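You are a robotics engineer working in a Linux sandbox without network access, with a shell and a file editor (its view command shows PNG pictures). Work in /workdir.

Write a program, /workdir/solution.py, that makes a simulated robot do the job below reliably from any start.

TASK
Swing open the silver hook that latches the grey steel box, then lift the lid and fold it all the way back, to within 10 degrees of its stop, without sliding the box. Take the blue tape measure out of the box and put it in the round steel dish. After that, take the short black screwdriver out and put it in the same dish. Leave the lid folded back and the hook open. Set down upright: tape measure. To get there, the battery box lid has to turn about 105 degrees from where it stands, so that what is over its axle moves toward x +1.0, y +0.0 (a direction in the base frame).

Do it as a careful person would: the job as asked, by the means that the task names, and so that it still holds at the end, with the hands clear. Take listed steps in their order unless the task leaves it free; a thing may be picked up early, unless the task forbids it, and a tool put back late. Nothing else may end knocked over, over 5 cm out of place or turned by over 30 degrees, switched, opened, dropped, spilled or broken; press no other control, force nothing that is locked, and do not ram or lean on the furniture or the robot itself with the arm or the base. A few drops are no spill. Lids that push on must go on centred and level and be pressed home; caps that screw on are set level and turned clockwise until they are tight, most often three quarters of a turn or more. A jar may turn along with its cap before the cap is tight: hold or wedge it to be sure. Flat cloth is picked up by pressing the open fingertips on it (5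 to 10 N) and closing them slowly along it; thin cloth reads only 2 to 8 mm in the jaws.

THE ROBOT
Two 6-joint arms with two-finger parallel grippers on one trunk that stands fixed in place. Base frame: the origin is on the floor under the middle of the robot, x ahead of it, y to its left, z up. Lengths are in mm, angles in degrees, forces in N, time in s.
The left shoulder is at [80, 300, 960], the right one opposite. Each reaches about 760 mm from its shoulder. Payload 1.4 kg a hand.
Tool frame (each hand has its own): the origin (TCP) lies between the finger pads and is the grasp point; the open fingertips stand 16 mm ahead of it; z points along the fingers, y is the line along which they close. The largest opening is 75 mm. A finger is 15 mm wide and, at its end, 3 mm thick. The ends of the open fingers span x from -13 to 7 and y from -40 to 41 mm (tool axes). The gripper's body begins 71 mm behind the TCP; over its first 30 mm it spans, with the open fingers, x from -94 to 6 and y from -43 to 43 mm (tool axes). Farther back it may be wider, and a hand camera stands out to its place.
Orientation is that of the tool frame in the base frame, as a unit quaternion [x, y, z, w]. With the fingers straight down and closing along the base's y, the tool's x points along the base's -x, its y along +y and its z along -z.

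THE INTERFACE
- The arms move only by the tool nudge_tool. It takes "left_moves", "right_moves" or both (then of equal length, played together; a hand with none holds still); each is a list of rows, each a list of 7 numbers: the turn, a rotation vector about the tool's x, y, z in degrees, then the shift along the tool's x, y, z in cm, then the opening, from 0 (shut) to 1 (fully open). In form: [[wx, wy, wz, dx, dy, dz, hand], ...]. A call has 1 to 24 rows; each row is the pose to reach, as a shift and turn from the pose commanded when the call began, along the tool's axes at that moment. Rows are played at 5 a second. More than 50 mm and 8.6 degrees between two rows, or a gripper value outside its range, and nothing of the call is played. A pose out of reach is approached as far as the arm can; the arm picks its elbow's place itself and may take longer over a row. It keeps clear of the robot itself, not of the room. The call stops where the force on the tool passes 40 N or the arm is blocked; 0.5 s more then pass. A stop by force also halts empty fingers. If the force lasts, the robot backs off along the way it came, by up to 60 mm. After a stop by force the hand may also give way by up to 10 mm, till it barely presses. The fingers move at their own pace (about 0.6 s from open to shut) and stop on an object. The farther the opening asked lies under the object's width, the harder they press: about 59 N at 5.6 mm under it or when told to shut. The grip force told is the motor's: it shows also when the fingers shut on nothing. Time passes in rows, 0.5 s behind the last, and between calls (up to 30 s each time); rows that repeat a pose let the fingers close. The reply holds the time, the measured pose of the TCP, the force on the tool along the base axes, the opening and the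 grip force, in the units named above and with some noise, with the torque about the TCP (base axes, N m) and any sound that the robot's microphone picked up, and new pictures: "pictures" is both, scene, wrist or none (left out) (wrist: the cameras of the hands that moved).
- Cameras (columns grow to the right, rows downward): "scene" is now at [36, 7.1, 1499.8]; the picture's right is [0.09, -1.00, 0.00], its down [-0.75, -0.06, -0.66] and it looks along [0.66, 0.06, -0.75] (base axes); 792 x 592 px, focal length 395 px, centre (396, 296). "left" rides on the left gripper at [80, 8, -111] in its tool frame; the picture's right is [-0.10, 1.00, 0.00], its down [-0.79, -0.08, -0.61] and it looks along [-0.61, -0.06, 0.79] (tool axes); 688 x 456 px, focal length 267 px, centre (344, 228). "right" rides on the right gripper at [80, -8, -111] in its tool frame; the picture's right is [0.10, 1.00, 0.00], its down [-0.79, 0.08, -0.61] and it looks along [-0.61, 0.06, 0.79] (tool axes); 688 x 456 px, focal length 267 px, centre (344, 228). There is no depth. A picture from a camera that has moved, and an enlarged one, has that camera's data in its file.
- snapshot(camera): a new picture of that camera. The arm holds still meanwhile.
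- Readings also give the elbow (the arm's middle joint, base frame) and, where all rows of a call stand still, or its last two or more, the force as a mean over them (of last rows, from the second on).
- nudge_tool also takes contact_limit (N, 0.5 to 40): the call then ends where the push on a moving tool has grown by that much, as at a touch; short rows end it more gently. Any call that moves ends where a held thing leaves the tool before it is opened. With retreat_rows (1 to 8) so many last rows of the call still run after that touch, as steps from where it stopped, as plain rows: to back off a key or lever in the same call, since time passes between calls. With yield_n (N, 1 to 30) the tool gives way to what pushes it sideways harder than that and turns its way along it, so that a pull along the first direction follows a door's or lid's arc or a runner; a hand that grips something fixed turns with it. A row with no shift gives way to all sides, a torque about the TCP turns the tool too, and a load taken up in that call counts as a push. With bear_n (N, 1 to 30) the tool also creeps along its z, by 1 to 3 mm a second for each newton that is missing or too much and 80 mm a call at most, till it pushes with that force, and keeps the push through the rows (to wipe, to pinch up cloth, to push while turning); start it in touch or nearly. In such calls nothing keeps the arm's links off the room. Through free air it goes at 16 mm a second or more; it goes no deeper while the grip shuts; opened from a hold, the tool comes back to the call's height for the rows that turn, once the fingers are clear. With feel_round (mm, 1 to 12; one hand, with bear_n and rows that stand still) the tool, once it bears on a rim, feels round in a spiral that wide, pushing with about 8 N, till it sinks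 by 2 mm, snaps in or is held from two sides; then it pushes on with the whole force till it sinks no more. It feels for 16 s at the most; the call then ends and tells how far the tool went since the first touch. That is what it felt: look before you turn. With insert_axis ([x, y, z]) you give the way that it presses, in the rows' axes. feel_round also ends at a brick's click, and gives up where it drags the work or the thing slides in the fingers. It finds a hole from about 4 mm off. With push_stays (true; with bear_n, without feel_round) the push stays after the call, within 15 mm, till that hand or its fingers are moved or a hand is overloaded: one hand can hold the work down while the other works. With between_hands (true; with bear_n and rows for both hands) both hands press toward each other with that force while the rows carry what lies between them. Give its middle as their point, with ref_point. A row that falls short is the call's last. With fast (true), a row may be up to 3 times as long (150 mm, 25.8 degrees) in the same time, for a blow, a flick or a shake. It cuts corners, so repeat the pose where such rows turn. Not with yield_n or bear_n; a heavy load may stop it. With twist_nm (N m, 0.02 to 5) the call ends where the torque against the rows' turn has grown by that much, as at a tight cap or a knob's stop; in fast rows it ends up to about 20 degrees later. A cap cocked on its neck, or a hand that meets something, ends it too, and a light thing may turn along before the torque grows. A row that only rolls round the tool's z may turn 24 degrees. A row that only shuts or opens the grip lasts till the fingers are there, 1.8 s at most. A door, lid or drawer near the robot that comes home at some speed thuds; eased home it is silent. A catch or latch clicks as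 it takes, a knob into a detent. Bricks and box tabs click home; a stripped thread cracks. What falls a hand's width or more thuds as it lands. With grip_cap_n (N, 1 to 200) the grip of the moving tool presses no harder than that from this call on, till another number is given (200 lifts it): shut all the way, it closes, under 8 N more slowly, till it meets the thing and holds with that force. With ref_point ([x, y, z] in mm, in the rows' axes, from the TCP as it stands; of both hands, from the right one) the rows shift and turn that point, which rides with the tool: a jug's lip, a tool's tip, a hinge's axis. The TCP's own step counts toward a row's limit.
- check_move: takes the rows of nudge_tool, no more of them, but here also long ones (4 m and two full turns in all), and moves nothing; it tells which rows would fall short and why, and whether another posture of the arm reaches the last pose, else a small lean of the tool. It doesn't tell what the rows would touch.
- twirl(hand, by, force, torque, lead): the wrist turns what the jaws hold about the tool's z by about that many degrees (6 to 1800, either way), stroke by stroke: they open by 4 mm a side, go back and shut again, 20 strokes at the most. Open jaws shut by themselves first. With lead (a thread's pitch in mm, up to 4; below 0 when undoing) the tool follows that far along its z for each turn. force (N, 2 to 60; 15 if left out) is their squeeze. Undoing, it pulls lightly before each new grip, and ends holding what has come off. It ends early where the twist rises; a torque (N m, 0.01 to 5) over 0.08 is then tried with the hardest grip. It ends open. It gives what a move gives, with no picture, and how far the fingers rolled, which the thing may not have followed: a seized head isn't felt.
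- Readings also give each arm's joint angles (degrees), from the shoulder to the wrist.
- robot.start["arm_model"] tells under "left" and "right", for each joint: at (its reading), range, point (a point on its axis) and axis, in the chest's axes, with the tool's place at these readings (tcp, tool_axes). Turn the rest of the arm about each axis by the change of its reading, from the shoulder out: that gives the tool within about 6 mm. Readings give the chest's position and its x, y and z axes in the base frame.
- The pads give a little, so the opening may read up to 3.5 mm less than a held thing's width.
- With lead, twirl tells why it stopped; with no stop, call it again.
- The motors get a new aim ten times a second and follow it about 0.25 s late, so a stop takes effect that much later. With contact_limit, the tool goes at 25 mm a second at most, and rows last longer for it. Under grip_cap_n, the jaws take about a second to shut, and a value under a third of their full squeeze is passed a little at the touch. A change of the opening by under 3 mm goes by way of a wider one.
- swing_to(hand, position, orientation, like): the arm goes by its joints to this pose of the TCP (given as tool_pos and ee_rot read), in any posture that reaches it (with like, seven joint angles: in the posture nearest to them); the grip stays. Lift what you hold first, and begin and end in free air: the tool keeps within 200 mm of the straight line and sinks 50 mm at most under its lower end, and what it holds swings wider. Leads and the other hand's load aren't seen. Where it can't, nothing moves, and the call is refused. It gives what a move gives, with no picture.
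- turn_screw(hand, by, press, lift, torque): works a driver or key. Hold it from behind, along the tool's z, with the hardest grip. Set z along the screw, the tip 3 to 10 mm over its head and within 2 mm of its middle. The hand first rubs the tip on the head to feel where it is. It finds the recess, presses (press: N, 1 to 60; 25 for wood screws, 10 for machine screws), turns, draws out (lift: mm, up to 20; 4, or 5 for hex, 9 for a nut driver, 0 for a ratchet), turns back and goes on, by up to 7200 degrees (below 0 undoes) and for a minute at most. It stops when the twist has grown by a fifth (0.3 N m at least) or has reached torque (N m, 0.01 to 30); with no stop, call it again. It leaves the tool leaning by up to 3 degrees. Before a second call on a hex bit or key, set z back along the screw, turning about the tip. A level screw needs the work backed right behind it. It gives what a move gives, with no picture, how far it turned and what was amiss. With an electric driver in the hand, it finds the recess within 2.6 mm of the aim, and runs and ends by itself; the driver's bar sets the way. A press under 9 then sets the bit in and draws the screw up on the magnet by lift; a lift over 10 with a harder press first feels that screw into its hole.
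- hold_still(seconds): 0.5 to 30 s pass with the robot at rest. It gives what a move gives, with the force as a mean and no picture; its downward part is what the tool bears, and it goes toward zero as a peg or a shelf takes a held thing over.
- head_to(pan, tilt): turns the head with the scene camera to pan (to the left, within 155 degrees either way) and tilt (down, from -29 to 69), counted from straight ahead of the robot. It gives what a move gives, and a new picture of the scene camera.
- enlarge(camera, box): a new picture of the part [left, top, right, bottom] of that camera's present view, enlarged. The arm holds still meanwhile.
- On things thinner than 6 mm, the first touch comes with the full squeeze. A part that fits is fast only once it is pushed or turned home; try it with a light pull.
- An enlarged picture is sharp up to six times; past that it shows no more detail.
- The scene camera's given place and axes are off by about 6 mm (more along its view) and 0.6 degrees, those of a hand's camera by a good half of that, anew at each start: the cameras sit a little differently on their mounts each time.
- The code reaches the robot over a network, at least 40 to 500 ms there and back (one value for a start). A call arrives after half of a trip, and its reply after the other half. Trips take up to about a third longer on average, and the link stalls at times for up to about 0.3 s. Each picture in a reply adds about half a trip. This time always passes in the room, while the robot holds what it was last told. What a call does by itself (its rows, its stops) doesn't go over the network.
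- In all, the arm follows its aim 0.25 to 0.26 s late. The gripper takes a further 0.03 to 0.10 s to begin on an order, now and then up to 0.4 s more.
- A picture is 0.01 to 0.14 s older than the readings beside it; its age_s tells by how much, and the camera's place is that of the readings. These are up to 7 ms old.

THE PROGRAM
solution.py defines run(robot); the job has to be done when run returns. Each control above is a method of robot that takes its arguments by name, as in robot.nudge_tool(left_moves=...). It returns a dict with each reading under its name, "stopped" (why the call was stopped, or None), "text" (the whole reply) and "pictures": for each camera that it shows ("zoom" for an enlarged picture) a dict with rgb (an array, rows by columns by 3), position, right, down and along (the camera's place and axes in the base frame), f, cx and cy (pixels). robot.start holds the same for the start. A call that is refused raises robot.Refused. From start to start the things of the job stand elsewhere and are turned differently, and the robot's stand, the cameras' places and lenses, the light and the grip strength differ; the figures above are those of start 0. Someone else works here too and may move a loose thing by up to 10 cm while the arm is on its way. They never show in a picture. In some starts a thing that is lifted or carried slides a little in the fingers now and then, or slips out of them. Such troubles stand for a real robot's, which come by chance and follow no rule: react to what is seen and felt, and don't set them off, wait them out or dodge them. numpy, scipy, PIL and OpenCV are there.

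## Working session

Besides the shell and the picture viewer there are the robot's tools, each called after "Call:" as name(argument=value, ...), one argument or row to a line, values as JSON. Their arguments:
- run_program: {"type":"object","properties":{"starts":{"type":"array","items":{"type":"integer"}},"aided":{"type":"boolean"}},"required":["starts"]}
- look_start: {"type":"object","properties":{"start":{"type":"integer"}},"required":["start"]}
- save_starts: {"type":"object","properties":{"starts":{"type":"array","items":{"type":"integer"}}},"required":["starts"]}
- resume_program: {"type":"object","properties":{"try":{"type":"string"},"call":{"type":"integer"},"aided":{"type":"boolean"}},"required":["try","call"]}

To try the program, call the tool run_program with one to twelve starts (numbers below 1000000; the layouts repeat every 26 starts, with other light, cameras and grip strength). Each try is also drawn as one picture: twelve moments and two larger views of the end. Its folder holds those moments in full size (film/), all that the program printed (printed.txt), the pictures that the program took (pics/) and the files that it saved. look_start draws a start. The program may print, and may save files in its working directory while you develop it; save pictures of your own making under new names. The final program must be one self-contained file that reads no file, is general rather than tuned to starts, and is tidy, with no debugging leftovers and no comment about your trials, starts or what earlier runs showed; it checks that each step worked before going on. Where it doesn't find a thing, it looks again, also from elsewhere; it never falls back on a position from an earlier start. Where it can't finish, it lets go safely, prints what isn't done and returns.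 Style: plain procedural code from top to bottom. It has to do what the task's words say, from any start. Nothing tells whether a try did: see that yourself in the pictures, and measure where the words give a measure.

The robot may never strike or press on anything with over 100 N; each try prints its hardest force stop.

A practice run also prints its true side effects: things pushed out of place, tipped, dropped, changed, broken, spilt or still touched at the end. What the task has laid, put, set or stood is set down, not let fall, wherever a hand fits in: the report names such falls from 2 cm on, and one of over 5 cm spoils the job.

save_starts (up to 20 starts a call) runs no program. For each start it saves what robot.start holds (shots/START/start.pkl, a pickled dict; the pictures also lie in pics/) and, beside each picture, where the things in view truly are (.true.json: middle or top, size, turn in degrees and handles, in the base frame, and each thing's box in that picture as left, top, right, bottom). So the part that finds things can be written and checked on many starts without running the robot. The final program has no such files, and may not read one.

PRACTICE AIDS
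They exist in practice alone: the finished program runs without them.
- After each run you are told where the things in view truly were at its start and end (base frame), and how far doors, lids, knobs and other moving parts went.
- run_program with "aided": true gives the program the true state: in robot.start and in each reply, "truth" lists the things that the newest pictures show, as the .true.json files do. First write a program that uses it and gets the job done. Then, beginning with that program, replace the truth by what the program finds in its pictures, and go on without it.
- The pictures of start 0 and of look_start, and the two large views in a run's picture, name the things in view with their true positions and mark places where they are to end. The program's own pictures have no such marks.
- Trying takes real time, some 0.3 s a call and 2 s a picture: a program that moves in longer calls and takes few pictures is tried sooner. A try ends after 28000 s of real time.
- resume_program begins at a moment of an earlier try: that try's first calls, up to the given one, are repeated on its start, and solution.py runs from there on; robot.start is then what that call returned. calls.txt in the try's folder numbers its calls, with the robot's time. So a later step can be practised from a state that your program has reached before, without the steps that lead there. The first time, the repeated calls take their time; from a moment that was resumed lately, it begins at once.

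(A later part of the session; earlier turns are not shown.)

```bash
cd /workdir/dev; cat p55_things.py; sed -n 1,75p p7_look.py
```

```text
# ---------------------------------------------------------------- finding the dish and the loose things

def circle(radius, count):
    angles = np.arange(count) * 2 * np.pi / count
    return radius * np.c_[np.cos(angles), np.sin(angles)]


def on_driver_axis(x):
    """The screwdriver rests on its tapered handle, so that its tip points a little downward."""
    return np.array([x, 0.0, 17.0 - 0.125 * (x + 33)])


TAPE_HALF = [(33, 0), (35.5, 3), (35.8, 18), (35, 31), (33.6, 42), (30.5, 50.5), (26, 57), (19.5, 62), (11, 65), (3, 66)]
TAPE_PROFILE = np.array(TAPE_HALF + [(-x, z) for x, z in TAPE_HALF[::-1]], float)
TAPE_DISC = circle(26, 24) + (0, 31)
DRIVER_PROFILE = [(-47.5, 7), (-45, 13), (-40, 17.3), (-27, 17.3), (-16, 16), (2, 13.8), (5, 9)]
THING_HULLS = {TAPE: np.vstack([np.insert(ring, 1, side * y, axis=1) for ring, y in ((TAPE_PROFILE, 13.8), (TAPE_DISC, 16.3)) for side in (1, -1)]),
               DRIVER: np.vstack([circle(r, 16) @ np.eye(3)[1:] + on_driver_axis(x) for x, r in DRIVER_PROFILE])}
THING_BALLS = {TAPE: np.array([(x, y, z, 0) for x, z in TAPE_PROFILE for y in (-14, 14)]),
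               DRIVER: np.array([(*on_driver_axis(x), r) for x, r in ((-32, 16.5), (-22, 15.5), (-9, 13.5), (0, 10), (20, 3), (32, 3), (45, 2.5))])}


def thing_edges(name, eye, spacing=4.0):
    """Edge samples of a thing as it is seen from a point, in its own frame."""
    rays = THING_HULLS[name] - eye
    look = unit(rays.mean(axis=0))
    right = unit(np.cross(look, (0.3, 0.9, 0.1)))
    flat = rays @ np.array([right, np.cross(look, right)]).T / (rays @ look)[:, None]
    ring = THING_HULLS[name][cv2.convexHull(flat.astype(np.float32), returnPoints=False)[:, 0]]
    steps = np.roll(ring, -1, axis=0) - ring
    lengths = norm(np.cross(steps, look))
    ends = np.cumsum(lengths)
    marks = np.arange(spacing / 2, ends[-1], spacing)
    k = np.searchsorted(ends, marks)
    parts = [np.c_[ring[k] + steps[k] * (1 - (ends[k] - marks) / lengths[k])[:, None], unit(steps[k]), np.full(len(k), STEP)]]
    if name == DRIVER:
        side = 2.5 * unit(np.cross((1, 0, 0), look))
        behind_handle = 13 * max(look[0], 0) / max(norm(look[1:]), 0.35)
        shaft = np.array([on_driver_axis(6 + behind_handle), on_driver_axis(44)])
        parts += [outline(shaft + side, STEP, spacing), outline(shaft - side, STEP, spacing)]
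    elif abs(look[1]) > 0.35:
        parts.append(outline(np.insert(TAPE_DISC, 1, -15 * np.sign(look[1]), axis=1)[::int(spacing / 4)], STEP, 2 * spacing, True))
    return np.vstack(parts)


def support_height(world, places):
    """Height of what a thing rests on at some places: the box's floor, the dish's or the bench."""
    u, v = np.moveaxis((places - world["box"][:2, 3]) @ world["box"][:2, :2], -1, 0)
    height = np.where((np.abs(u) < 100) & (np.abs(v) < 195), BOX_FLOOR, TABLE)
    return height if world["dish"] is None else np.where(norm(places - world["dish"]) < DISH_RADIUS, DISH_FLOOR, height)


def resting(world, pose):
    return frame(pose[:3, :3], (*pose[:2, 3], support_height(world, pose[:2, 3])))


def unshaded(world, eye, points, without=None):
    """Which points (base frame) are not hidden from an eye by the box, the dish's wall or a thing other than without."""
    blocks = [(world["box"] @ T, low, high) for T, low, high in box_blocks(world["lid"])]
    blocks += [(T, *block) for name, T in world["things"].items() if name != without for block in THING_BLOCKS[name]]
    seen = ~shaded(eye, points, blocks)
    if world["dish"] is not None:
        share = (DISH_RIM - points[:, 2:]) / np.maximum(eye[2] - points[:, 2:], 1)
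        at_rim = points[:, :2] + (eye[:2] - points[:, :2]) * share
        seen &= (norm(points[:, :2] - world["dish"]) > 66) | (share[:, 0] < 0) | (norm(at_rim - world["dish"]) < 70)
    return seen


def without_box_edges(world, view):
    """The view with the box's own edges marked, so that they are not taken for a thing's."""
    eye, edges = view["pose"][:3, 3], moved(world["box"], box_edges(world["lid"]))
    edges = moved(inv(view["pose"]), edges[unshaded(world, eye, edges[:, :3])])
    edges = edges[edges[:, 2] > 40]
    ends = pixels(view, edges[:, None, :3] + edges[:, None, 3:6] * np.array([[-5], [5]]))
    hidden = view["hidden"].copy()
    cv2.polylines(hidden, list(np.rint(ends).astype(np.int32)), False, 1, 2 + int(3 * view["f"] / norm(eye - apply(world["box"], (0, 0, TABLE)))))
    return dict(view, hidden=hidden)


def thing_guesses(world, view, name, middle, half):
    """Places and turns at which the picture shows an outline like a thing's, within a rectangle of the box frame."""
    eye, step = view["pose"][:3, 3], 4.0
    blur = 0.6 * step * view["f"] / norm(apply(world["box"], (*middle, TABLE)) - eye)
    channels = [cv2.GaussianBlur(view[key], (0, 0), blur) for key in ("light", "warm")]
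    slopes = np.dstack([cv2.Sobel(channel, cv2.CV_32F, dx, 1 - dx, ksize=1) * blur for channel in channels for dx in (1, 0)])
    fine = combinations(*[(np.arange(12) - 5.5) * step] * 2)
    fine = np.c_[fine, 0 * fine[:, 0]] @ world["box"][:3, :3].T
    cells = combinations(*[m + 12 * step * (np.arange(n) - (n - 1) / 2) for m, n in zip(middle, np.ceil(np.divide(half, 6 * step)))])
    guesses = []
    for cell in apply(world["box"], np.c_[cells, 0 * cells[:, 0]]):
        places = cell + fine
        places[:, 2] = support_height(world, places[:, :2])
        centres = places + (0, 0, 25)
        usable = unshaded(world, eye, centres, name) & in_sight(view, project(view, centres)) & (wall_distance(world, centres) > 13)
        if not usable.any():
            continue
        places, scores = places[usable], []
        turns = np.arange(0, 180 if name == TAPE else 360, 15)
        for turn in turns:
            pose = flat_frame(0, 0, turn)
            edges = moved(pose, thing_edges(name, apply(inv(pose), eye - places.mean(axis=0)), 8.0))
            pix = project(view, places[:, None] + edges[:, :3])
            along = unit(project(view, places[0] + edges[:, :3] + edges[:, 3:6]) - pix[0]).astype(np.float32)
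            slope = sample(slopes, pix)
            across = np.hypot(*(slope[..., k] * along[:, 1] - slope[..., k + 1] * along[:, 0] for k in (0, 2)))
            lengthwise = np.hypot(*(slope[..., k] * along[:, 0] + slope[..., k + 1] * along[:, 1] for k in (0, 2)))
            scores.append(((across - lengthwise) / (across + lengthwise + 0.08) * in_sight(view, pix)).mean(axis=1))
        k, i = np.unravel_index(np.argmax(scores), (len(turns), len(places)))
        guesses.append((scores[k][i], places[i, 0], places[i, 1], turns[k]))
    return [guess[1:] for guess in sorted(guesses, reverse=True)[:4]]


def fit_thing(world, view, name, pose_of, sigma):
    """Fits the pose pose_of(x) of a thing, with x about zero. Returns the pose, how sure it is (0 to 1) and the evidence for it."""
    eye, to_camera, shape = view["pose"][:3, 3], inv(view["pose"]), {}
    view = coarser(view, 1.1 * norm(pose_of(np.zeros(len(sigma)))[:3, 3] - eye))

    def model(x, with_visibility):
        pose = pose_of(x)
        if with_visibility:
            shape["edges"] = thing_edges(name, apply(inv(pose), eye), 4.0)
        return moved(to_camera @ pose, shape["edges"]), with_visibility and unshaded(world, eye, apply(pose, shape["edges"][:, :3]), name)

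    x, share, count, _ = fit_edges(view, model, np.zeros(len(sigma)), sigma)
    return pose_of(x), share * min(1.0, count / 28), (share - 0.4) * count


def fit_resting(world, view, name, pose, sigma, trust):
    """Fits a thing that rests near a pose, the screwdriver also end for end. Returns the pose and how sure it is."""
    best = (-np.inf, pose, 0.0)
    for flip in (0, 180) if name == DRIVER else (0,):
        start = pose @ turn_about(np.array([-21.0, 0, 0]), (0, 0, flip))
        fitted, sure, evidence = fit_thing(world, view, name, lambda d: nudged(start, np.r_[0, 0, d[0], d[1:]]), sigma)
        sides = (np.abs(apply(inv(world["box"]) @ fitted, THING_BALLS[name][:, :3])[:, :2]) - (98.5, 193.5)).max(axis=1)
        if sides.max() < 6 or sides.min() > -6:
            best = max(best, (evidence + trust * (flip == 0), resting(world, fitted), sure), key=lambda fit: fit[0])
    return best[1:]


def colours_fit(world, view, name, pose):
    """Whether the picture is black with some blue where the tape measure would be, or plain black for the screwdriver."""
    inner = apply(pose, THING_HULLS[name].mean(axis=0) + 1.04 * (THING_HULLS[name] - THING_HULLS[name].mean(axis=0)))
    inner = inner[unshaded(world, view["pose"][:3, 3], inner, name)]
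    mask = np.zeros_like(view["hidden"])
    if len(inner) > 2:
        cv2.fillConvexPoly(mask, cv2.convexHull(project(view, inner).astype(np.int32)), 1)
    warm = view["warm"][mask > view["hidden"]]
    return len(warm) > 30 and (np.mean(warm < np.percentile(warm, 70) - 0.42) > 0.012) == (name == TAPE)


def darkness(world, view, name, pose):
    """By how much the picture is darker just inside a thing's outline than outside it."""
    eye = view["pose"][:3, 3]
    edges = thing_edges(name, apply(inv(pose), eye), 4.0)
    edges = moved(pose, edges[(name == TAPE) | (edges[:, 0] < 5.5)])
    points, across = edges[:, :3], unit(np.cross(edges[:, 3:6], edges[:, :3] - eye))
    across *= np.sign(((points - points.mean(axis=0)) * across).sum(axis=1))[:, None] * max(1.8, 2 * norm(pose[:3, 3] - eye) / view["f"])
    seen = unshaded(world, eye, points, name) & in_sight(view, project(view, points))
    outside, inside = (sample(view["light"], project(view, points + side * across))[seen] for side in (1, -1))
    return float(np.median(outside - inside)) if seen.any() else 0.0


def find_thing(world, view, name, middle, half):
    """Poses at which a thing may rest within a rectangle of the box frame, each with how well the picture bears it out."""
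    view, finds = without_box_edges(world, view), []
    for x, y, turn in thing_guesses(world, view, name, middle, half):
        pose, sure = fit_resting(world, view, name, resting(world, flat_frame(x, y, turn)), [8, 3, 3, 1], 0)
        if sure > 0.68 and colours_fit(world, view, name, pose):
            finds.append({"pose": pose, "score": sure + 2 * min(darkness(world, view, name, pose), 0.22)})
    return finds


DISH_EDGES = np.vstack([outline(np.insert(circle(radius, 60), 2, height, axis=1), STEP, 10, True)
                        for radius, height in ((DISH_RADIUS - 0.5, DISH_RIM - 1), (62, DISH_FLOOR))])


def greyness(view, place):
    """How much less warm in colour a dish at some place would be than the bench round it (0 to 0.3)."""
    warmth = []
    for radii in ((30, 50, 65), (85, 95)):
        pix = project(view, np.insert(place + np.vstack([circle(radius, 40) for radius in radii]), 2, DISH_RIM, axis=1))
        warmth.append(sample(view["warm"], pix)[in_sight(view, pix)])
    return np.clip(np.median(warmth[1]) - np.median(warmth[0]), 0, 0.3) if min(map(len, warmth)) > 8 else 0.0


def dish_guesses(view, middle, half):
    """Places at which a ring as wide as the dish's rim shows, in a square round a point."""
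    cell = 3.0
    x, y, light, warm, seen = top_view(view, DISH_RIM, middle, half + DISH_RADIUS, cell)
    offsets = np.stack(np.meshgrid(*[np.arange(-27, 28) * cell] * 2, indexing="ij"), axis=-1)
    ring = np.abs(norm(offsets) - DISH_RADIUS) < 1.3 * cell
    slopes = np.array([[cv2.Sobel(cv2.GaussianBlur(channel, (0, 0), 1.0), cv2.CV_32F, dy, dx, ksize=3) for dx, dy in ((1, 0), (0, 1))] for channel in (light, warm)])
    doubled = ((slopes[:, 0] + 1j * slopes[:, 1]) ** 2).sum(axis=0)
    doubled *= seen / (np.abs(doubled) + 0.05)
    kernel = ring * np.exp(2j * np.arctan2(offsets[..., 1], offsets[..., 0])) / ring.sum()
    score = cv2.filter2D(doubled.real.astype(np.float32), -1, kernel.real) + cv2.filter2D(doubled.imag.astype(np.float32), -1, kernel.imag)
    return [np.array([x[i, j], y[i, j]]) for i, j in peaks_of(score, 3, 15)]


def find_dish(world, view, middle, half):
    """The middle of the dish, sought in a square round a point, or None."""
    eye, best, least = view["pose"][:3, 3], None, 1.0

    def model(place, with_visibility):
        placed = moved(frame(None, place), DISH_EDGES)
        return moved(inv(view["pose"]), placed), with_visibility and unshaded(dict(world, dish=place[:2]), eye, placed[:, :3])

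    for guess in dish_guesses(view, middle, half):
        place, share, count, _ = fit_edges(coarser(view, norm(eye - (*guess, TABLE))), model, (*guess, 0), (4, 4, 2))
        sure = share + greyness(view, place[:2])
        if sure > least and count > 35:
            best, least = place[:2], sure
    return best

# ---------------------------------------------------------------- looking

def head_view(rig, box=None):
    """A new picture from the head, whole or enlarged, with the robot's own parts marked."""
    if box is None:
        view = make_view(rig["robot"].snapshot(camera="scene")["pictures"]["scene"])
    else:
        view = make_view(rig["robot"].enlarge(camera="scene", box=[int(b) for b in box])["pictures"]["zoom"])
    view["pose"] = view["pose"] @ rig["head_error"]
    hide_robot(view, rig["world"], rig["width"])
    return view


def face(rig, point):
    """Turns the head to a point and returns its picture."""
    way = np.asarray(point) - (0, 0, 1500)
    pan, tilt = np.degrees(np.arctan2(way[1], way[0])), np.degrees(np.arctan2(-way[2], norm(way[:2]) - 30))
    reply = take_in(rig, rig["robot"].head_to(pan=float(np.clip(pan, -150, 150)), tilt=float(np.clip(tilt, 0, 68))))
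    view = make_view(reply["pictures"]["scene"])
    view["pose"] = view["pose"] @ rig["head_error"]
    hide_robot(view, rig["world"], rig["width"])
    return view


def frame_round(view, points):
    """The part of a picture that holds some points, in the picture's own proportions."""
    size = np.array(view["hidden"].shape[::-1], float)
    pix = project(view, points)
    half = size / 2 * np.clip(((pix.max(axis=0) - pix.min(axis=0)) / size).max(), 0.2, 1.0)
    middle = np.clip((pix.max(axis=0) + pix.min(axis=0)) / 2, half, size - half)
    return np.r_[middle - half, middle + half]


def view_of(rig, low, high):
    """Turns the head to a block of the box frame and returns an enlarged picture of it."""
    corners = apply(rig["world"]["box"], corners_of(low, high))
    return head_view(rig, frame_round(face(rig, corners.mean(axis=0)), corners))


def see_load(rig, hand, view):
    """Notes how a held thing sits in the fingers, where it has slid in them."""
    (name, held), tool = rig["held"][hand], true_pose(rig, hand)
    point, down = apply(held, GRIP_POINT[name]), unit(-tool[2, :3] * (1, 0, 1))
    guesses = [(0, 0), (12, 0), (24, 0), (36, 0), (48, 0)] + [(0, 25), (0, -25), (12, 25), (12, -25)] * (name == DRIVER)
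    fits = []
    for slide, turn in guesses:
        start = tool @ frame(spin((0, turn, 0)), point + slide * down)
        pose, sure, _ = fit_thing(rig["world"], view, name, lambda x: start @ frame(spin(x[:3]), x[3:]) @ shifted(held, -point), [2, 6, 2, 4, 0.7, 4])
        fits.append((sure + 0.15 * (slide == turn == 0), inv(tool) @ pose))
    sure, now = max(fits, key=lambda fit: fit[0])
    slid, turned = apply(now, GRIP_POINT[name]) - point, norm(spin_of(now[:3, :3] @ held[:3, :3].T))
    if sure > 0.7 and (slid @ down > 5 or norm(slid) > 9 or turned > 16):
        rig["held"][hand] = name, now


def hand_view(rig, hand):
    """A new picture from a hand, with the gripper and its load marked and the camera at its best known pose."""
    view = make_view(rig["robot"].snapshot(camera=hand)["pictures"][hand])
    rig["read"][hand] = view["pose"] @ inv(camera_mount(hand))
    tool = true_pose(rig, hand)
    view["pose"] = tool @ rig["mount"][hand]
    pieces = [apply(tool, piece) for piece in hand_pieces(rig["width"][hand])]
    if rig["held"][hand]:
        hide(view, pieces, 1)
        see_load(rig, hand, view)
        name, held = rig["held"][hand]
        pieces += [apply(tool @ held, corners_of(*block)) for block in THING_BLOCKS[name]]
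    hide(view, pieces, 3)
    return view


def calibrate_camera(rig, hand, picture):
    """Finds how a hand's camera sits on its mount from the fingers in its picture."""
    edges = finger_edges(rig["width"][hand])
```

```bash
cd /workdir/runs; for r in 017_start74 017_start76 019_start109; do echo == $r; n=$(grep -n "left the tool" $r/log.txt | head -1 | cut -d: -f1); sed -n "$((n-12)),$((n+14))p" $r/log.txt | grep -v "fit_thing\|free_path\|TEXT STOP" | cut -c1-190; done
```

```text
== 017_start74
[123 262s]   hand_view  cpu 1.2
[123 262s]   lift (True, 'screwdriver') cpu 1.2
[123 262s]   best_set_down {'score': -8.6, 'option': [-10.0, -10.0], 'rest': False, 'drag': False} [ -45.5 -321.5  774.   145.1]
[124 267s] TEXT heard: thud
[124 267s] TEXT stopped in row 8 (right hand): the held thing left the tool; the commanded pose is now the measured one
[124 267s] travel<come_over r at [-21.3  48.4 943.5] lag [-33.6 140.1 -93.2] F [ -5.3 -13.2  -3.2] w 0.1 STOPPED
[125 269s] set_fingers<let_go r at [-19.9  48.8 941.7] lag [ 1.4  0.4 -1.8] F [1.2 1.2 0.6] w 42.6 
[126 271s] glide<let_go r at [-18.2  45.  976.4] lag [-0.5  1.1 -4.9] F [0.1 1.9 1.5] w 42.6 
[127 272s] glide<let_go r at [ -14.5   39.1 1025.1] lag [  0.3   2.1 -10.7] F [5.  9.3 3.1] w 42.6 
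[129 279s] travel<park r at [ 280.9 -457.5 1212.4] lag [ 1.1  1.1 -0.1] F [-6.4  1.  -7.4] w 42.6 
[130 283s] travel<park r at [-246.2 -880.9 1068.4] lag [2.2 0.1 1.3] F [ 1.3  9.1 -6.4] w 42.6 
[131 285s]     TRUTH {'stub': '[39, 42, 746, -107] tilt 166'}
[131 285s]   face  cpu 0.0
[131 285s]   find_dish [ -28.6 -308.     0. ] cpu 0.1
[132 286s]   face  cpu 0.0
[133 286s]   head_view  cpu 0.0
[133 286s]   find_dish [ -28.3 -307.2    0. ] cpu 0.2
== 017_start76
[74 195s] glide<lift r at [ -8.9 -65.  908.4] lag [ -2.   -6.4 -17.7] F [-0.   1.6 -3.4] w 31.5 
[75 195s]     TRUTH {'tape': '[-12, -60, 850, -74] tilt 1'}
[75 195s]   hand_view  cpu 0.4
[75 195s]   lift (True, 'tape measure') cpu 0.5
[75 195s]   best_set_down {'score': -3.0, 'option': [0.0, 0.0], 'rest': False, 'drag': False} [   4.2 -420.6  774.    90. ]
[76 201s] TEXT heard: thud
[76 201s] TEXT stopped in row 19 (right hand): the held thing left the tool; the commanded pose is now the measured one
[76 201s] travel<come_over r at [  49.4 -164.6 1003. ] lag [-2.2  4.5 -5.5] F [-0.1 -0.7  0.2] w 0.2 STOPPED
[77 202s] set_fingers<let_go r at [  49.4 -164.5 1003.1] lag [0.1 0.1 0.1] F [-0.8 -1.9 -1.6] w 43.0 
[78 204s] glide<let_go r at [  47.3 -169.4 1044.2] lag [0.6 0.1 1.5] F [-3.1 -5.7 -4.3] w 43.0 
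[79 206s] glide<let_go r at [  43.8 -175.4 1092.4] lag [ 1.1  0.8 -4.7] F [-1.6 -4.1 -4.7] w 43.0 
[81 212s] travel<park r at [ 257.6 -639.3 1187.7] lag [-0.4 -0.6  1.3] F [-4.9  1.1 -7. ] w 43.0 
[82 217s] travel<park r at [ -196.4 -1027.6  1067.7] lag [2.6 0.8 3.7] F [ 0.6  6.6 -5. ] w 43.0 
[83 218s]     TRUTH {'tape': '[67, -138, 764, -107] tilt 1', 'stub': '[-11, 60, 764, -90] tilt 0', 'stee': '[-25, -425, 760, 139] tilt 0', 'box': [573.0, -8.0, -45.0]}
[83 218s]   face  cpu 0.0
[83 218s]   find_dish [ -27.3 -420.7    0. ] cpu 0.2
[84 220s]   face  cpu 0.0
[85 220s]   head_view  cpu 0.0
[85 220s]   find_dish [ -27.5 -420.6    0. ] cpu 0.2
== 019_start109
[75 185s]   fit locate_hand [-2.1  3.8 -0.9  3.6 -9.1 -0.4] share 0.93 n 126 se [0.1 0.3 0.2 0.7 2.  0.1]
[75 185s]   fit locate_hand [-2.1  3.8 -0.9  3.7 -9.2 -0.3] share 0.92 n 126 se [0.1 0.3 0.2 0.7 2.  0.1]
[75 185s]   fit locate_hand [-2.   3.8 -0.9  3.7 -9.2 -0.3] share 0.93 n 126 se [0.1 0.3 0.2 0.7 2.  0.1]
[75 185s]   fit locate_hand [-2.   3.8 -0.9  3.7 -9.3 -0.3] share 0.92 n 126 se [0.1 0.3 0.2 0.7 2.  0.1]
[75 185s]   see_again ('tape measure', array([ -9.4, -51.4, 764. ,  89.9])) cpu 0.2
[76 188s] glide<take_hold r at [ -7.  -56.8 815.4] lag [ 2.6 -0.5  6.2] F [1.8 0.6 0.8] w 57.7 
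[77 189s] settle<take_hold r at [ -9.8 -56.2 800.5] lag [ 2.9 -1.4  6.4] F [-0.7  0.3  2.9] w 57.7 
[78 190s] set_fingers<take_hold r at [ -9.5 -55.8 800.6] lag [ 3.2 -1.   6.5] F [-0.1  0.1  2.2] w 31.9 
[78 190s]   take_hold (True, 'tape measure') cpu 2.6
[79 192s] glide<lift r at [-11.4 -57.6 811.8] lag [ -7.5  -1.3 -16.8] F [-1.2 -0.1 -5.4] w 31.9 
[80 195s] TEXT stopped in row 5 (right hand): the held thing left the tool; the commanded pose is now the measured one
[80 195s] glide<lift r at [ -8.2 -57.4 895.1] lag [-2.4  2.9 -8.7] F [-0.4 -0.2  0.1] w 0.0 STOPPED
[81 196s] set_fingers<let_go r at [ -8.2 -57.4 895.1] lag [0. 0. 0.] F [0.1 0.  0.2] w 58.1 
[82 198s] glide<let_go r at [-11.2 -58.3 927.3] lag [-2.3  1.1 -7.7] F [-1.9  0.6 -2.9] w 58.1 
[83 200s] glide<let_go r at [-11.2 -61.  993.2] lag [-1.2  1.1  3.2] F [-6.9  0.3 -3.4] w 58.1 
[83 200s]   lift (False, 'tape measure') cpu 0.1
[85 205s] travel<park r at [-274.4 -519.1 1022.8] lag [ 0.7  1.2 -4.7] F [ 2.1 -5.   2.2] w 58.1 
[86 210s] travel<park r at [-793.7 -414.5 1060.3] lag [ 1.3 -1.6 -2.8] F [-7.5 -5.5  5.7] w 58.1 
[87 211s]     TRUTH {'tape': '[-16, -62, 764, -95] tilt 1'}
[87 211s]   face  cpu 0.1
[87 211s]   find_dish [ -77.3 -367.8    0. ] cpu 0.3
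[88 213s]   face  cpu 0.0
[89 213s]   head_view  cpu 0.0
```

```bash
cd /workdir/dev; cat p6_move.py; cat p9_run.py
```

```text
# ---------------------------------------------------------------- moving the arms

FULL_OPENING = 75.0
PARKED = np.array([-140.0, 36.0, 38.0, 80.0, 90.0, 0.0])
JOINT_PLAY = np.array([0.2, 0.2, 0.35, 0.35, 0.25, 0.25])
JOINT_FRICTION = np.array([0.15, 0.45, 0.45, 0.45, 0.22, 0.22])
JOINT_STIFFNESS = np.array([80.0, 80.0, 80.0, 10.0, 10.0, 10.0])
SMALL_TURNS = spin(sorted(combinations(*[np.arange(-9, 10, 1.5)] * 3), key=norm))


def take_in(rig, reply):
    """Keeps the newest readings."""
    for hand in SIDE:
        if hand + "_tool_pos" in reply:
            rig["read"][hand] = frame(Rotation.from_quat(reply[hand + "_ee_rot"]).as_matrix(), reply[hand + "_tool_pos"])
            rig["width"][hand] = float(reply[hand + "_grip_width"])
            rig["force"][hand] = np.array(reply[hand + "_ft_force"], float)
            rig["world"]["joints"][hand] = np.delete(np.array(reply[hand + "_joint angles"], float), 2)
    return reply


def true_pose(rig, hand):
    """Where the tool is, with the error of the readings that its camera last showed taken out."""
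    return nudged(rig["read"][hand], rig["bias"][hand])


def as_read(rig, hand, T):
    return nudged(T, -rig["bias"][hand])


def between(a, b, shares):
    turn, shares = spin_of(b[:3, :3] @ a[:3, :3].T), shares[:, None]
    return frames(spin(shares * turn) @ a[:3, :3], a[:3, 3] + shares * (b[:3, 3] - a[:3, 3]))


def shifted(T, shift):
    return frame(T[:3, :3], T[:3, 3] + shift)


def within_reach(hand, T):
    """The pose itself or, past a joint's limit, a like one that the arm can take."""
    joints, room = joints_for(hand, T)
    if room > 0.2:
        return T
    poses = frames(SMALL_TURNS @ T[:3, :3], T[:3, 3])
    fits = joints_for(hand, poses)[1] > 0.2
    return poses[np.argmax(fits)] if fits.any() else tool_at(hand, np.clip(joints, JOINT_LOW + 0.3, JOINT_HIGH - 0.3))


def row_costs(hand, poses, step):
    """How many rows the way takes up to each of some close poses. A stretched elbow is read truly only while it moves slowly."""
    elbow = joints_for(hand, poses)[0][:, 2]
    turns = norm(spin_of(poses[1:, :3, :3] @ poses[:-1, :3, :3].transpose(0, 2, 1)))
    costs = [norm(np.diff(poses[:, :3, 3], axis=0)) / step, turns / min(7.5, 2 + step / 4),
             np.abs(np.diff(elbow)) / np.interp(elbow[1:], (40, 90), (1.5, 5))]
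    return np.r_[0, np.cumsum(np.max(costs, axis=0) + 1e-6)]


def play(rig, hand, poses, step=25.0, opening=None):
    """Commands the tool through poses (as the readings count them). Tells whether the arm went all the way."""
    if opening is not None:
        rig["opening"][hand] = opening
    rows, last, shares = [], rig["command"][hand], np.linspace(0, 1, 13)
    for pose in (within_reach(hand, T) for T in poses):
        costs = row_costs(hand, between(last, pose, shares), step)
        marks = np.linspace(0, costs[-1], max(1, int(costs[-1] + 0.95)) + 1)[1:]
        rows += list(between(last, pose, np.interp(marks, costs, shares)))
        last = pose
    for first in range(0, len(rows), 24):
        part = rows[first:first + 24]
        steps = [inv(rig["command"][hand]) @ pose for pose in part]
        moves = [[*spin_of(D[:3, :3]).tolist(), *(D[:3, 3] / 10).tolist(), rig["opening"][hand] / FULL_OPENING] for D in steps]
        reply = take_in(rig, rig["robot"].nudge_tool(**{hand + "_moves": moves}, pictures="none"))
        rig["command"][hand] = part[-1]
        if reply["stopped"] or "out of reach" in reply["text"]:
            rig["command"][hand], rig["adrift"][hand] = rig["read"][hand], True
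        if reply["stopped"]:
            return False
    return True


def regain(rig, hand):
    """Where an arm's command is no longer known exactly, gives it a new one. Only in free air."""
    if not rig["adrift"][hand]:
        return
    T = within_reach(hand, rig["read"][hand])
    try:
        reply = rig["robot"].swing_to(hand=hand, position=T[:3, 3].tolist(), orientation=Rotation.from_matrix(T[:3, :3]).as_quat().tolist(),
                                      like=np.insert(joints_for(hand, T)[0], 2, 0).tolist())
    except rig["robot"].Refused:
        return
    take_in(rig, reply)
    rig["command"][hand], rig["adrift"][hand] = T, bool(reply["stopped"])


def lag_of(rig, hand):
    """How far the soft arm stands from its command."""
    return rig["read"][hand][:3, 3] - rig["command"][hand][:3, 3]


def giving_way(hand, joints, forces):
    """How far the soft joints give way while the tool pushes with some forces."""
    levers = tool_at(hand, joints[:, None] + 0.01 * np.eye(6))[..., :3, 3] - tool_at(hand, joints)[:, None, :3, 3]
    return np.degrees((levers * forces[..., None, :]).sum(axis=-1) / np.radians(0.01) / 1000 / JOINT_STIFFNESS)


def pushing(rig, hand, poses, forces):
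    """The commands that take the true tool along a path while it pushes with some forces."""
    joints = joints_for(hand, np.array([as_read(rig, hand, T) for T in poses]))[0]
    return tool_at(hand, joints + giving_way(hand, joints, forces) + JOINT_FRICTION * np.tanh(np.gradient(joints, axis=0) / 0.1))


def bearing_up(rig, hand, poses):
    """The commands that hold the tool at some poses under the weight of its load."""
    if not rig["held"][hand]:
        return poses
    joints = joints_for(hand, np.array([within_reach(hand, T) for T in poses]))[0]
    return tool_at(hand, joints + giving_way(hand, joints, WEIGHT[rig["held"][hand][0]] * UP))


def glide(rig, hand, poses, step=15.0):
    """Moves the true tool through poses."""
    return play(rig, hand, bearing_up(rig, hand, [as_read(rig, hand, T) for T in poses]), step)


def set_fingers(rig, hand, opening, rows=3):
    play(rig, hand, [rig["command"][hand]] * rows, opening=opening)


def settle(rig, hand, T, tolerance=2.0):
    """Works the joints through their friction till the true tool is at T. Only in free air."""
    goal = within_reach(hand, as_read(rig, hand, T))
    wanted = joints_for(hand, goal)[0]
    for _ in range(5):
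        if norm(goal[:3, 3] - rig["read"][hand][:3, 3]) < tolerance:
            return
        now, commanded = joints_for(hand, rig["read"][hand])[0], joints_for(hand, rig["command"][hand])[0]
        way = np.sign(wanted - now)
        lead = np.clip(way * (commanded - now), JOINT_PLAY, 4 * JOINT_PLAY)
        play(rig, hand, [tool_at(hand, np.where(np.abs(wanted - now) > 0.08, wanted + way * lead, commanded))])


def tool_balls(rig, hand):
    """Balls that cover a hand and its load, in the tool frame."""
    balls = hand_balls(hand, max(rig["opening"][hand], rig["width"][hand]))
    if rig["held"][hand]:
        name, held = rig["held"][hand]
        balls = np.vstack([balls, moved_balls(held, THING_BALLS[name])])
    return balls


def is_holding(rig, hand):
    return rig["opening"][hand] == 0 and rig["width"][hand] > 22


def sweep(rig, hand, tools, step):
    """Plays a fine path in calls that each begin and end gently. Tells whether the arm went all the way."""
    costs = row_costs(hand, tools, step)
    calls = int(costs[-1] / 20) + 1
    ramp = np.arange(int(costs[-1] / calls) + 3) + 1.0
    speeds = np.minimum(3, np.minimum(ramp, ramp[::-1]))
    for call in range(calls):
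        marks = (call + np.cumsum(speeds) / speeds.sum()) * costs[-1] / calls
        rows = np.minimum(np.searchsorted(costs, marks), len(tools) - 1)
        if not play(rig, hand, bearing_up(rig, hand, tools[rows]), 46):
            return False
    return True


def travel(rig, hand, T, step=35.0):
    """Takes the tool to T along a path on which the arm and its load keep clear of everything known."""
    for margin in (35.0 if rig["held"][hand] else 28.0, 22.0, 16.0):
        regain(rig, hand)
        start, goal = (joints_for(hand, within_reach(hand, pose))[0] for pose in (rig["read"][hand], as_read(rig, hand, T)))
        path = free_path(rig["world"], hand, start, goal, tool_balls(rig, hand), margin)
        if path is None:
            continue
        joints = np.concatenate([joint_line(a, b, 0.05) for a, b in zip(path, path[1:])])
        if sweep(rig, hand, tool_at(hand, joints), step) or rig["held"][hand] and not is_holding(rig, hand):
            return
    raise GiveUp(f"the {hand} arm has no free path")


def park(rig, hand):
    """Folds an arm out to its side, clear of the work and of the head's view."""
    if np.abs(rig["world"]["joints"][hand] - PARKED).max() > 5:
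        travel(rig, hand, nudged(tool_at(hand, PARKED), rig["bias"][hand]), step=45)


def park_both(rig):
    for hand in SIDE:
        park(rig, hand)


def tool_axes(heading, tilt, roll):
    """Fingers that lean from straight down toward a heading, and are then rolled about themselves."""
    angles = np.stack(np.broadcast_arrays(heading, 180.0 - np.asarray(tilt), roll), axis=-1)
    return Rotation.from_euler("ZYZ", angles.reshape(-1, 3), degrees=True).as_matrix().reshape(angles.shape + (3,))


# ---------------------------------------------------------------- the job

def new_rig(robot):
    """All that the program knows about the robot and the room."""
    world = {"box": None, "lid": 0.0, "hook": 0.0, "dish": None, "things": {}, "joints": {}}
    rig = {"robot": robot, "world": world, "read": {}, "width": {}, "force": {}, "head_error": np.eye(4),
           "opening": dict.fromkeys(SIDE, FULL_OPENING), "held": dict.fromkeys(SIDE), "adrift": dict.fromkeys(SIDE, True),
           "bias": dict.fromkeys(SIDE, np.zeros(6)), "mount": {hand: camera_mount(hand) for hand in SIDE}}
    take_in(rig, robot.start)
    rig["command"] = dict(rig["read"])
    return rig


def stand_down(rig):
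    """Puts down whatever a hand still holds, and takes the hands away."""
    for hand in SIDE:
        try:
            if rig["held"][hand] and is_holding(rig, hand):
                name = rig["held"][hand][0]
                set_down(rig, name, hand, rests(rig["world"], name))
            if rig["world"]["box"] is not None:
                park(rig, hand)
        except (GiveUp, rig["robot"].Refused) as reason:
            print(f"The {hand} hand stays where it is: {reason}.")


def run(robot):
    rig = new_rig(robot)
    world = rig["world"]
    to_do = ["open the hook", "fold back the lid", "put the tape measure in the dish", "put the screwdriver in the dish"]
    try:
        for hand in SIDE:
            calibrate_camera(rig, hand, robot.start["pictures"][hand])
        raise_arms(rig)
        locate_box(rig, robot.start["head pan, tilt"][0])
        if not locate_dish_from_head(rig):
            raise GiveUp("the dish was not found")
        for step in (open_hook, open_lid):
            try:
                step(rig)
            except GiveUp:
                park_both(rig)
                locate_box(rig, np.degrees(np.arctan2(world["box"][1, 3], world["box"][0, 3])))
                step(rig)
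            to_do.pop(0)
        look_for(rig, [TAPE, DRIVER])
        move_to_dish(rig, TAPE)
        to_do.pop(0)
        move_to_dish(rig, DRIVER)
        to_do[0] = "make sure that both things are in the dish"
        look_over_dish(rig)
        for name in (TAPE, DRIVER):
            move_to_dish(rig, name)
        to_do[0] = "leave the lid folded back and the hook open"
        check_box(rig)
        to_do.pop(0)
    except (GiveUp, robot.Refused) as reason:
        print(f"Stopped: {reason}. Not done: {'; '.join(to_do)}.")
    stand_down(rig)
    if not to_do:
        print("Done: hook open, lid folded back, tape measure and screwdriver in the dish.")
```

Call:
resume_program(
  try="017_start76",
  call=82,
  aided=true,
)

```text
start 76: the program crashed; ended at 215 s after 0 calls; force stops 0; side effects: tape measure was dropped, not set down; tape measure was let fall 15 cm into its place; picture: runs/021_start76/film.png
truly, at the start (base frame, mm): battery box hook middle [491.0, 65.0, 880.0], turned to 0.0 degrees (shut 0.0, open 70.0); battery box lid middle [573.0, -5.0, 904.0], turned to -0.0 degrees (shut 0.0, open 105.0); tape measure middle [530.0, -35.0, 797.0], turned -135.0 degrees; dish top [255.0, -291.0, 774.0], turned 94.0 degrees; steel parts dish middle [255.0, -291.0, 781.0], turned 94.0 degrees; marker pen middle [444.0, -359.0, 769.0], turned -132.0 degrees; grey propeller middle [475.0, -404.0, 765.0], turned -129.0 degrees; orange propeller middle [521.0, -443.0, 765.0], turned -139.0 degrees; washer middle [487.0, -555.0, 761.0], turned -135.0 degrees; cell key middle [677.0, -199.0, 783.0], slid to -0.0 (shut 0.0, open 2.0); washer middle [521.0, -571.0, 761.0], turned -135.0 degrees; cell checker middle [687.0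, -207.0, 773.0], turned -127.0 degrees; steel battery box middle [573.0, -7.0, 821.0], turned -135.0 degrees; charger's balance board middle [742.0, -339.0, 772.0], turned -145.0 degrees; balance board lead middle [740.0, -422.0, 770.0]; fireproof charging slab top [788.0, -301.0, 766.0], turned -135.0 degrees
truly, at the end (base frame, mm): battery box hook middle [478.0, 52.0, 857.0], turned to 70.0 degrees (shut 0.0, open 70.0); battery box lid middle [678.0, -111.0, 980.0], turned to 105.0 degrees (shut 0.0, open 105.0); tape measure middle [515.0, -139.0, 797.0], turned -133.0 degrees; dish top [255.0, -291.0, 774.0], turned 94.0 degrees; stubby screwdriver middle [608.0, 42.0, 780.0], turned -135.0 degrees; steel parts dish middle [255.0, -291.0, 781.0], turned 94.0 degrees
truly, parts that move: battery box hook turns from 0 (shut) to 70 (open) degrees: 0 at the start, 0 to 70 on the way, 70 at the end; battery box lid turns from 0 (shut) to 105 (open) degrees: -0 at the start, -0 to 105 on the way, 105 at the end; cell key slides from 0 (shut) to 2 (open) mm: -0 at the start, -0 to -0 on the way, -0 at the end
Traceback (most recent call last):
  File "solution.py", line 2198, in run
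    _run(_Spy(robot))
    ~~~~^^^^^^^^^^^^^
  File "solution.py", line 2026, in run
    calibrate_camera(rig, hand, robot.start["pictures"][hand])
                                ~~~~~~~~~~~~~~~~~~~~~~~^^^^^^
KeyError: 'left'
```

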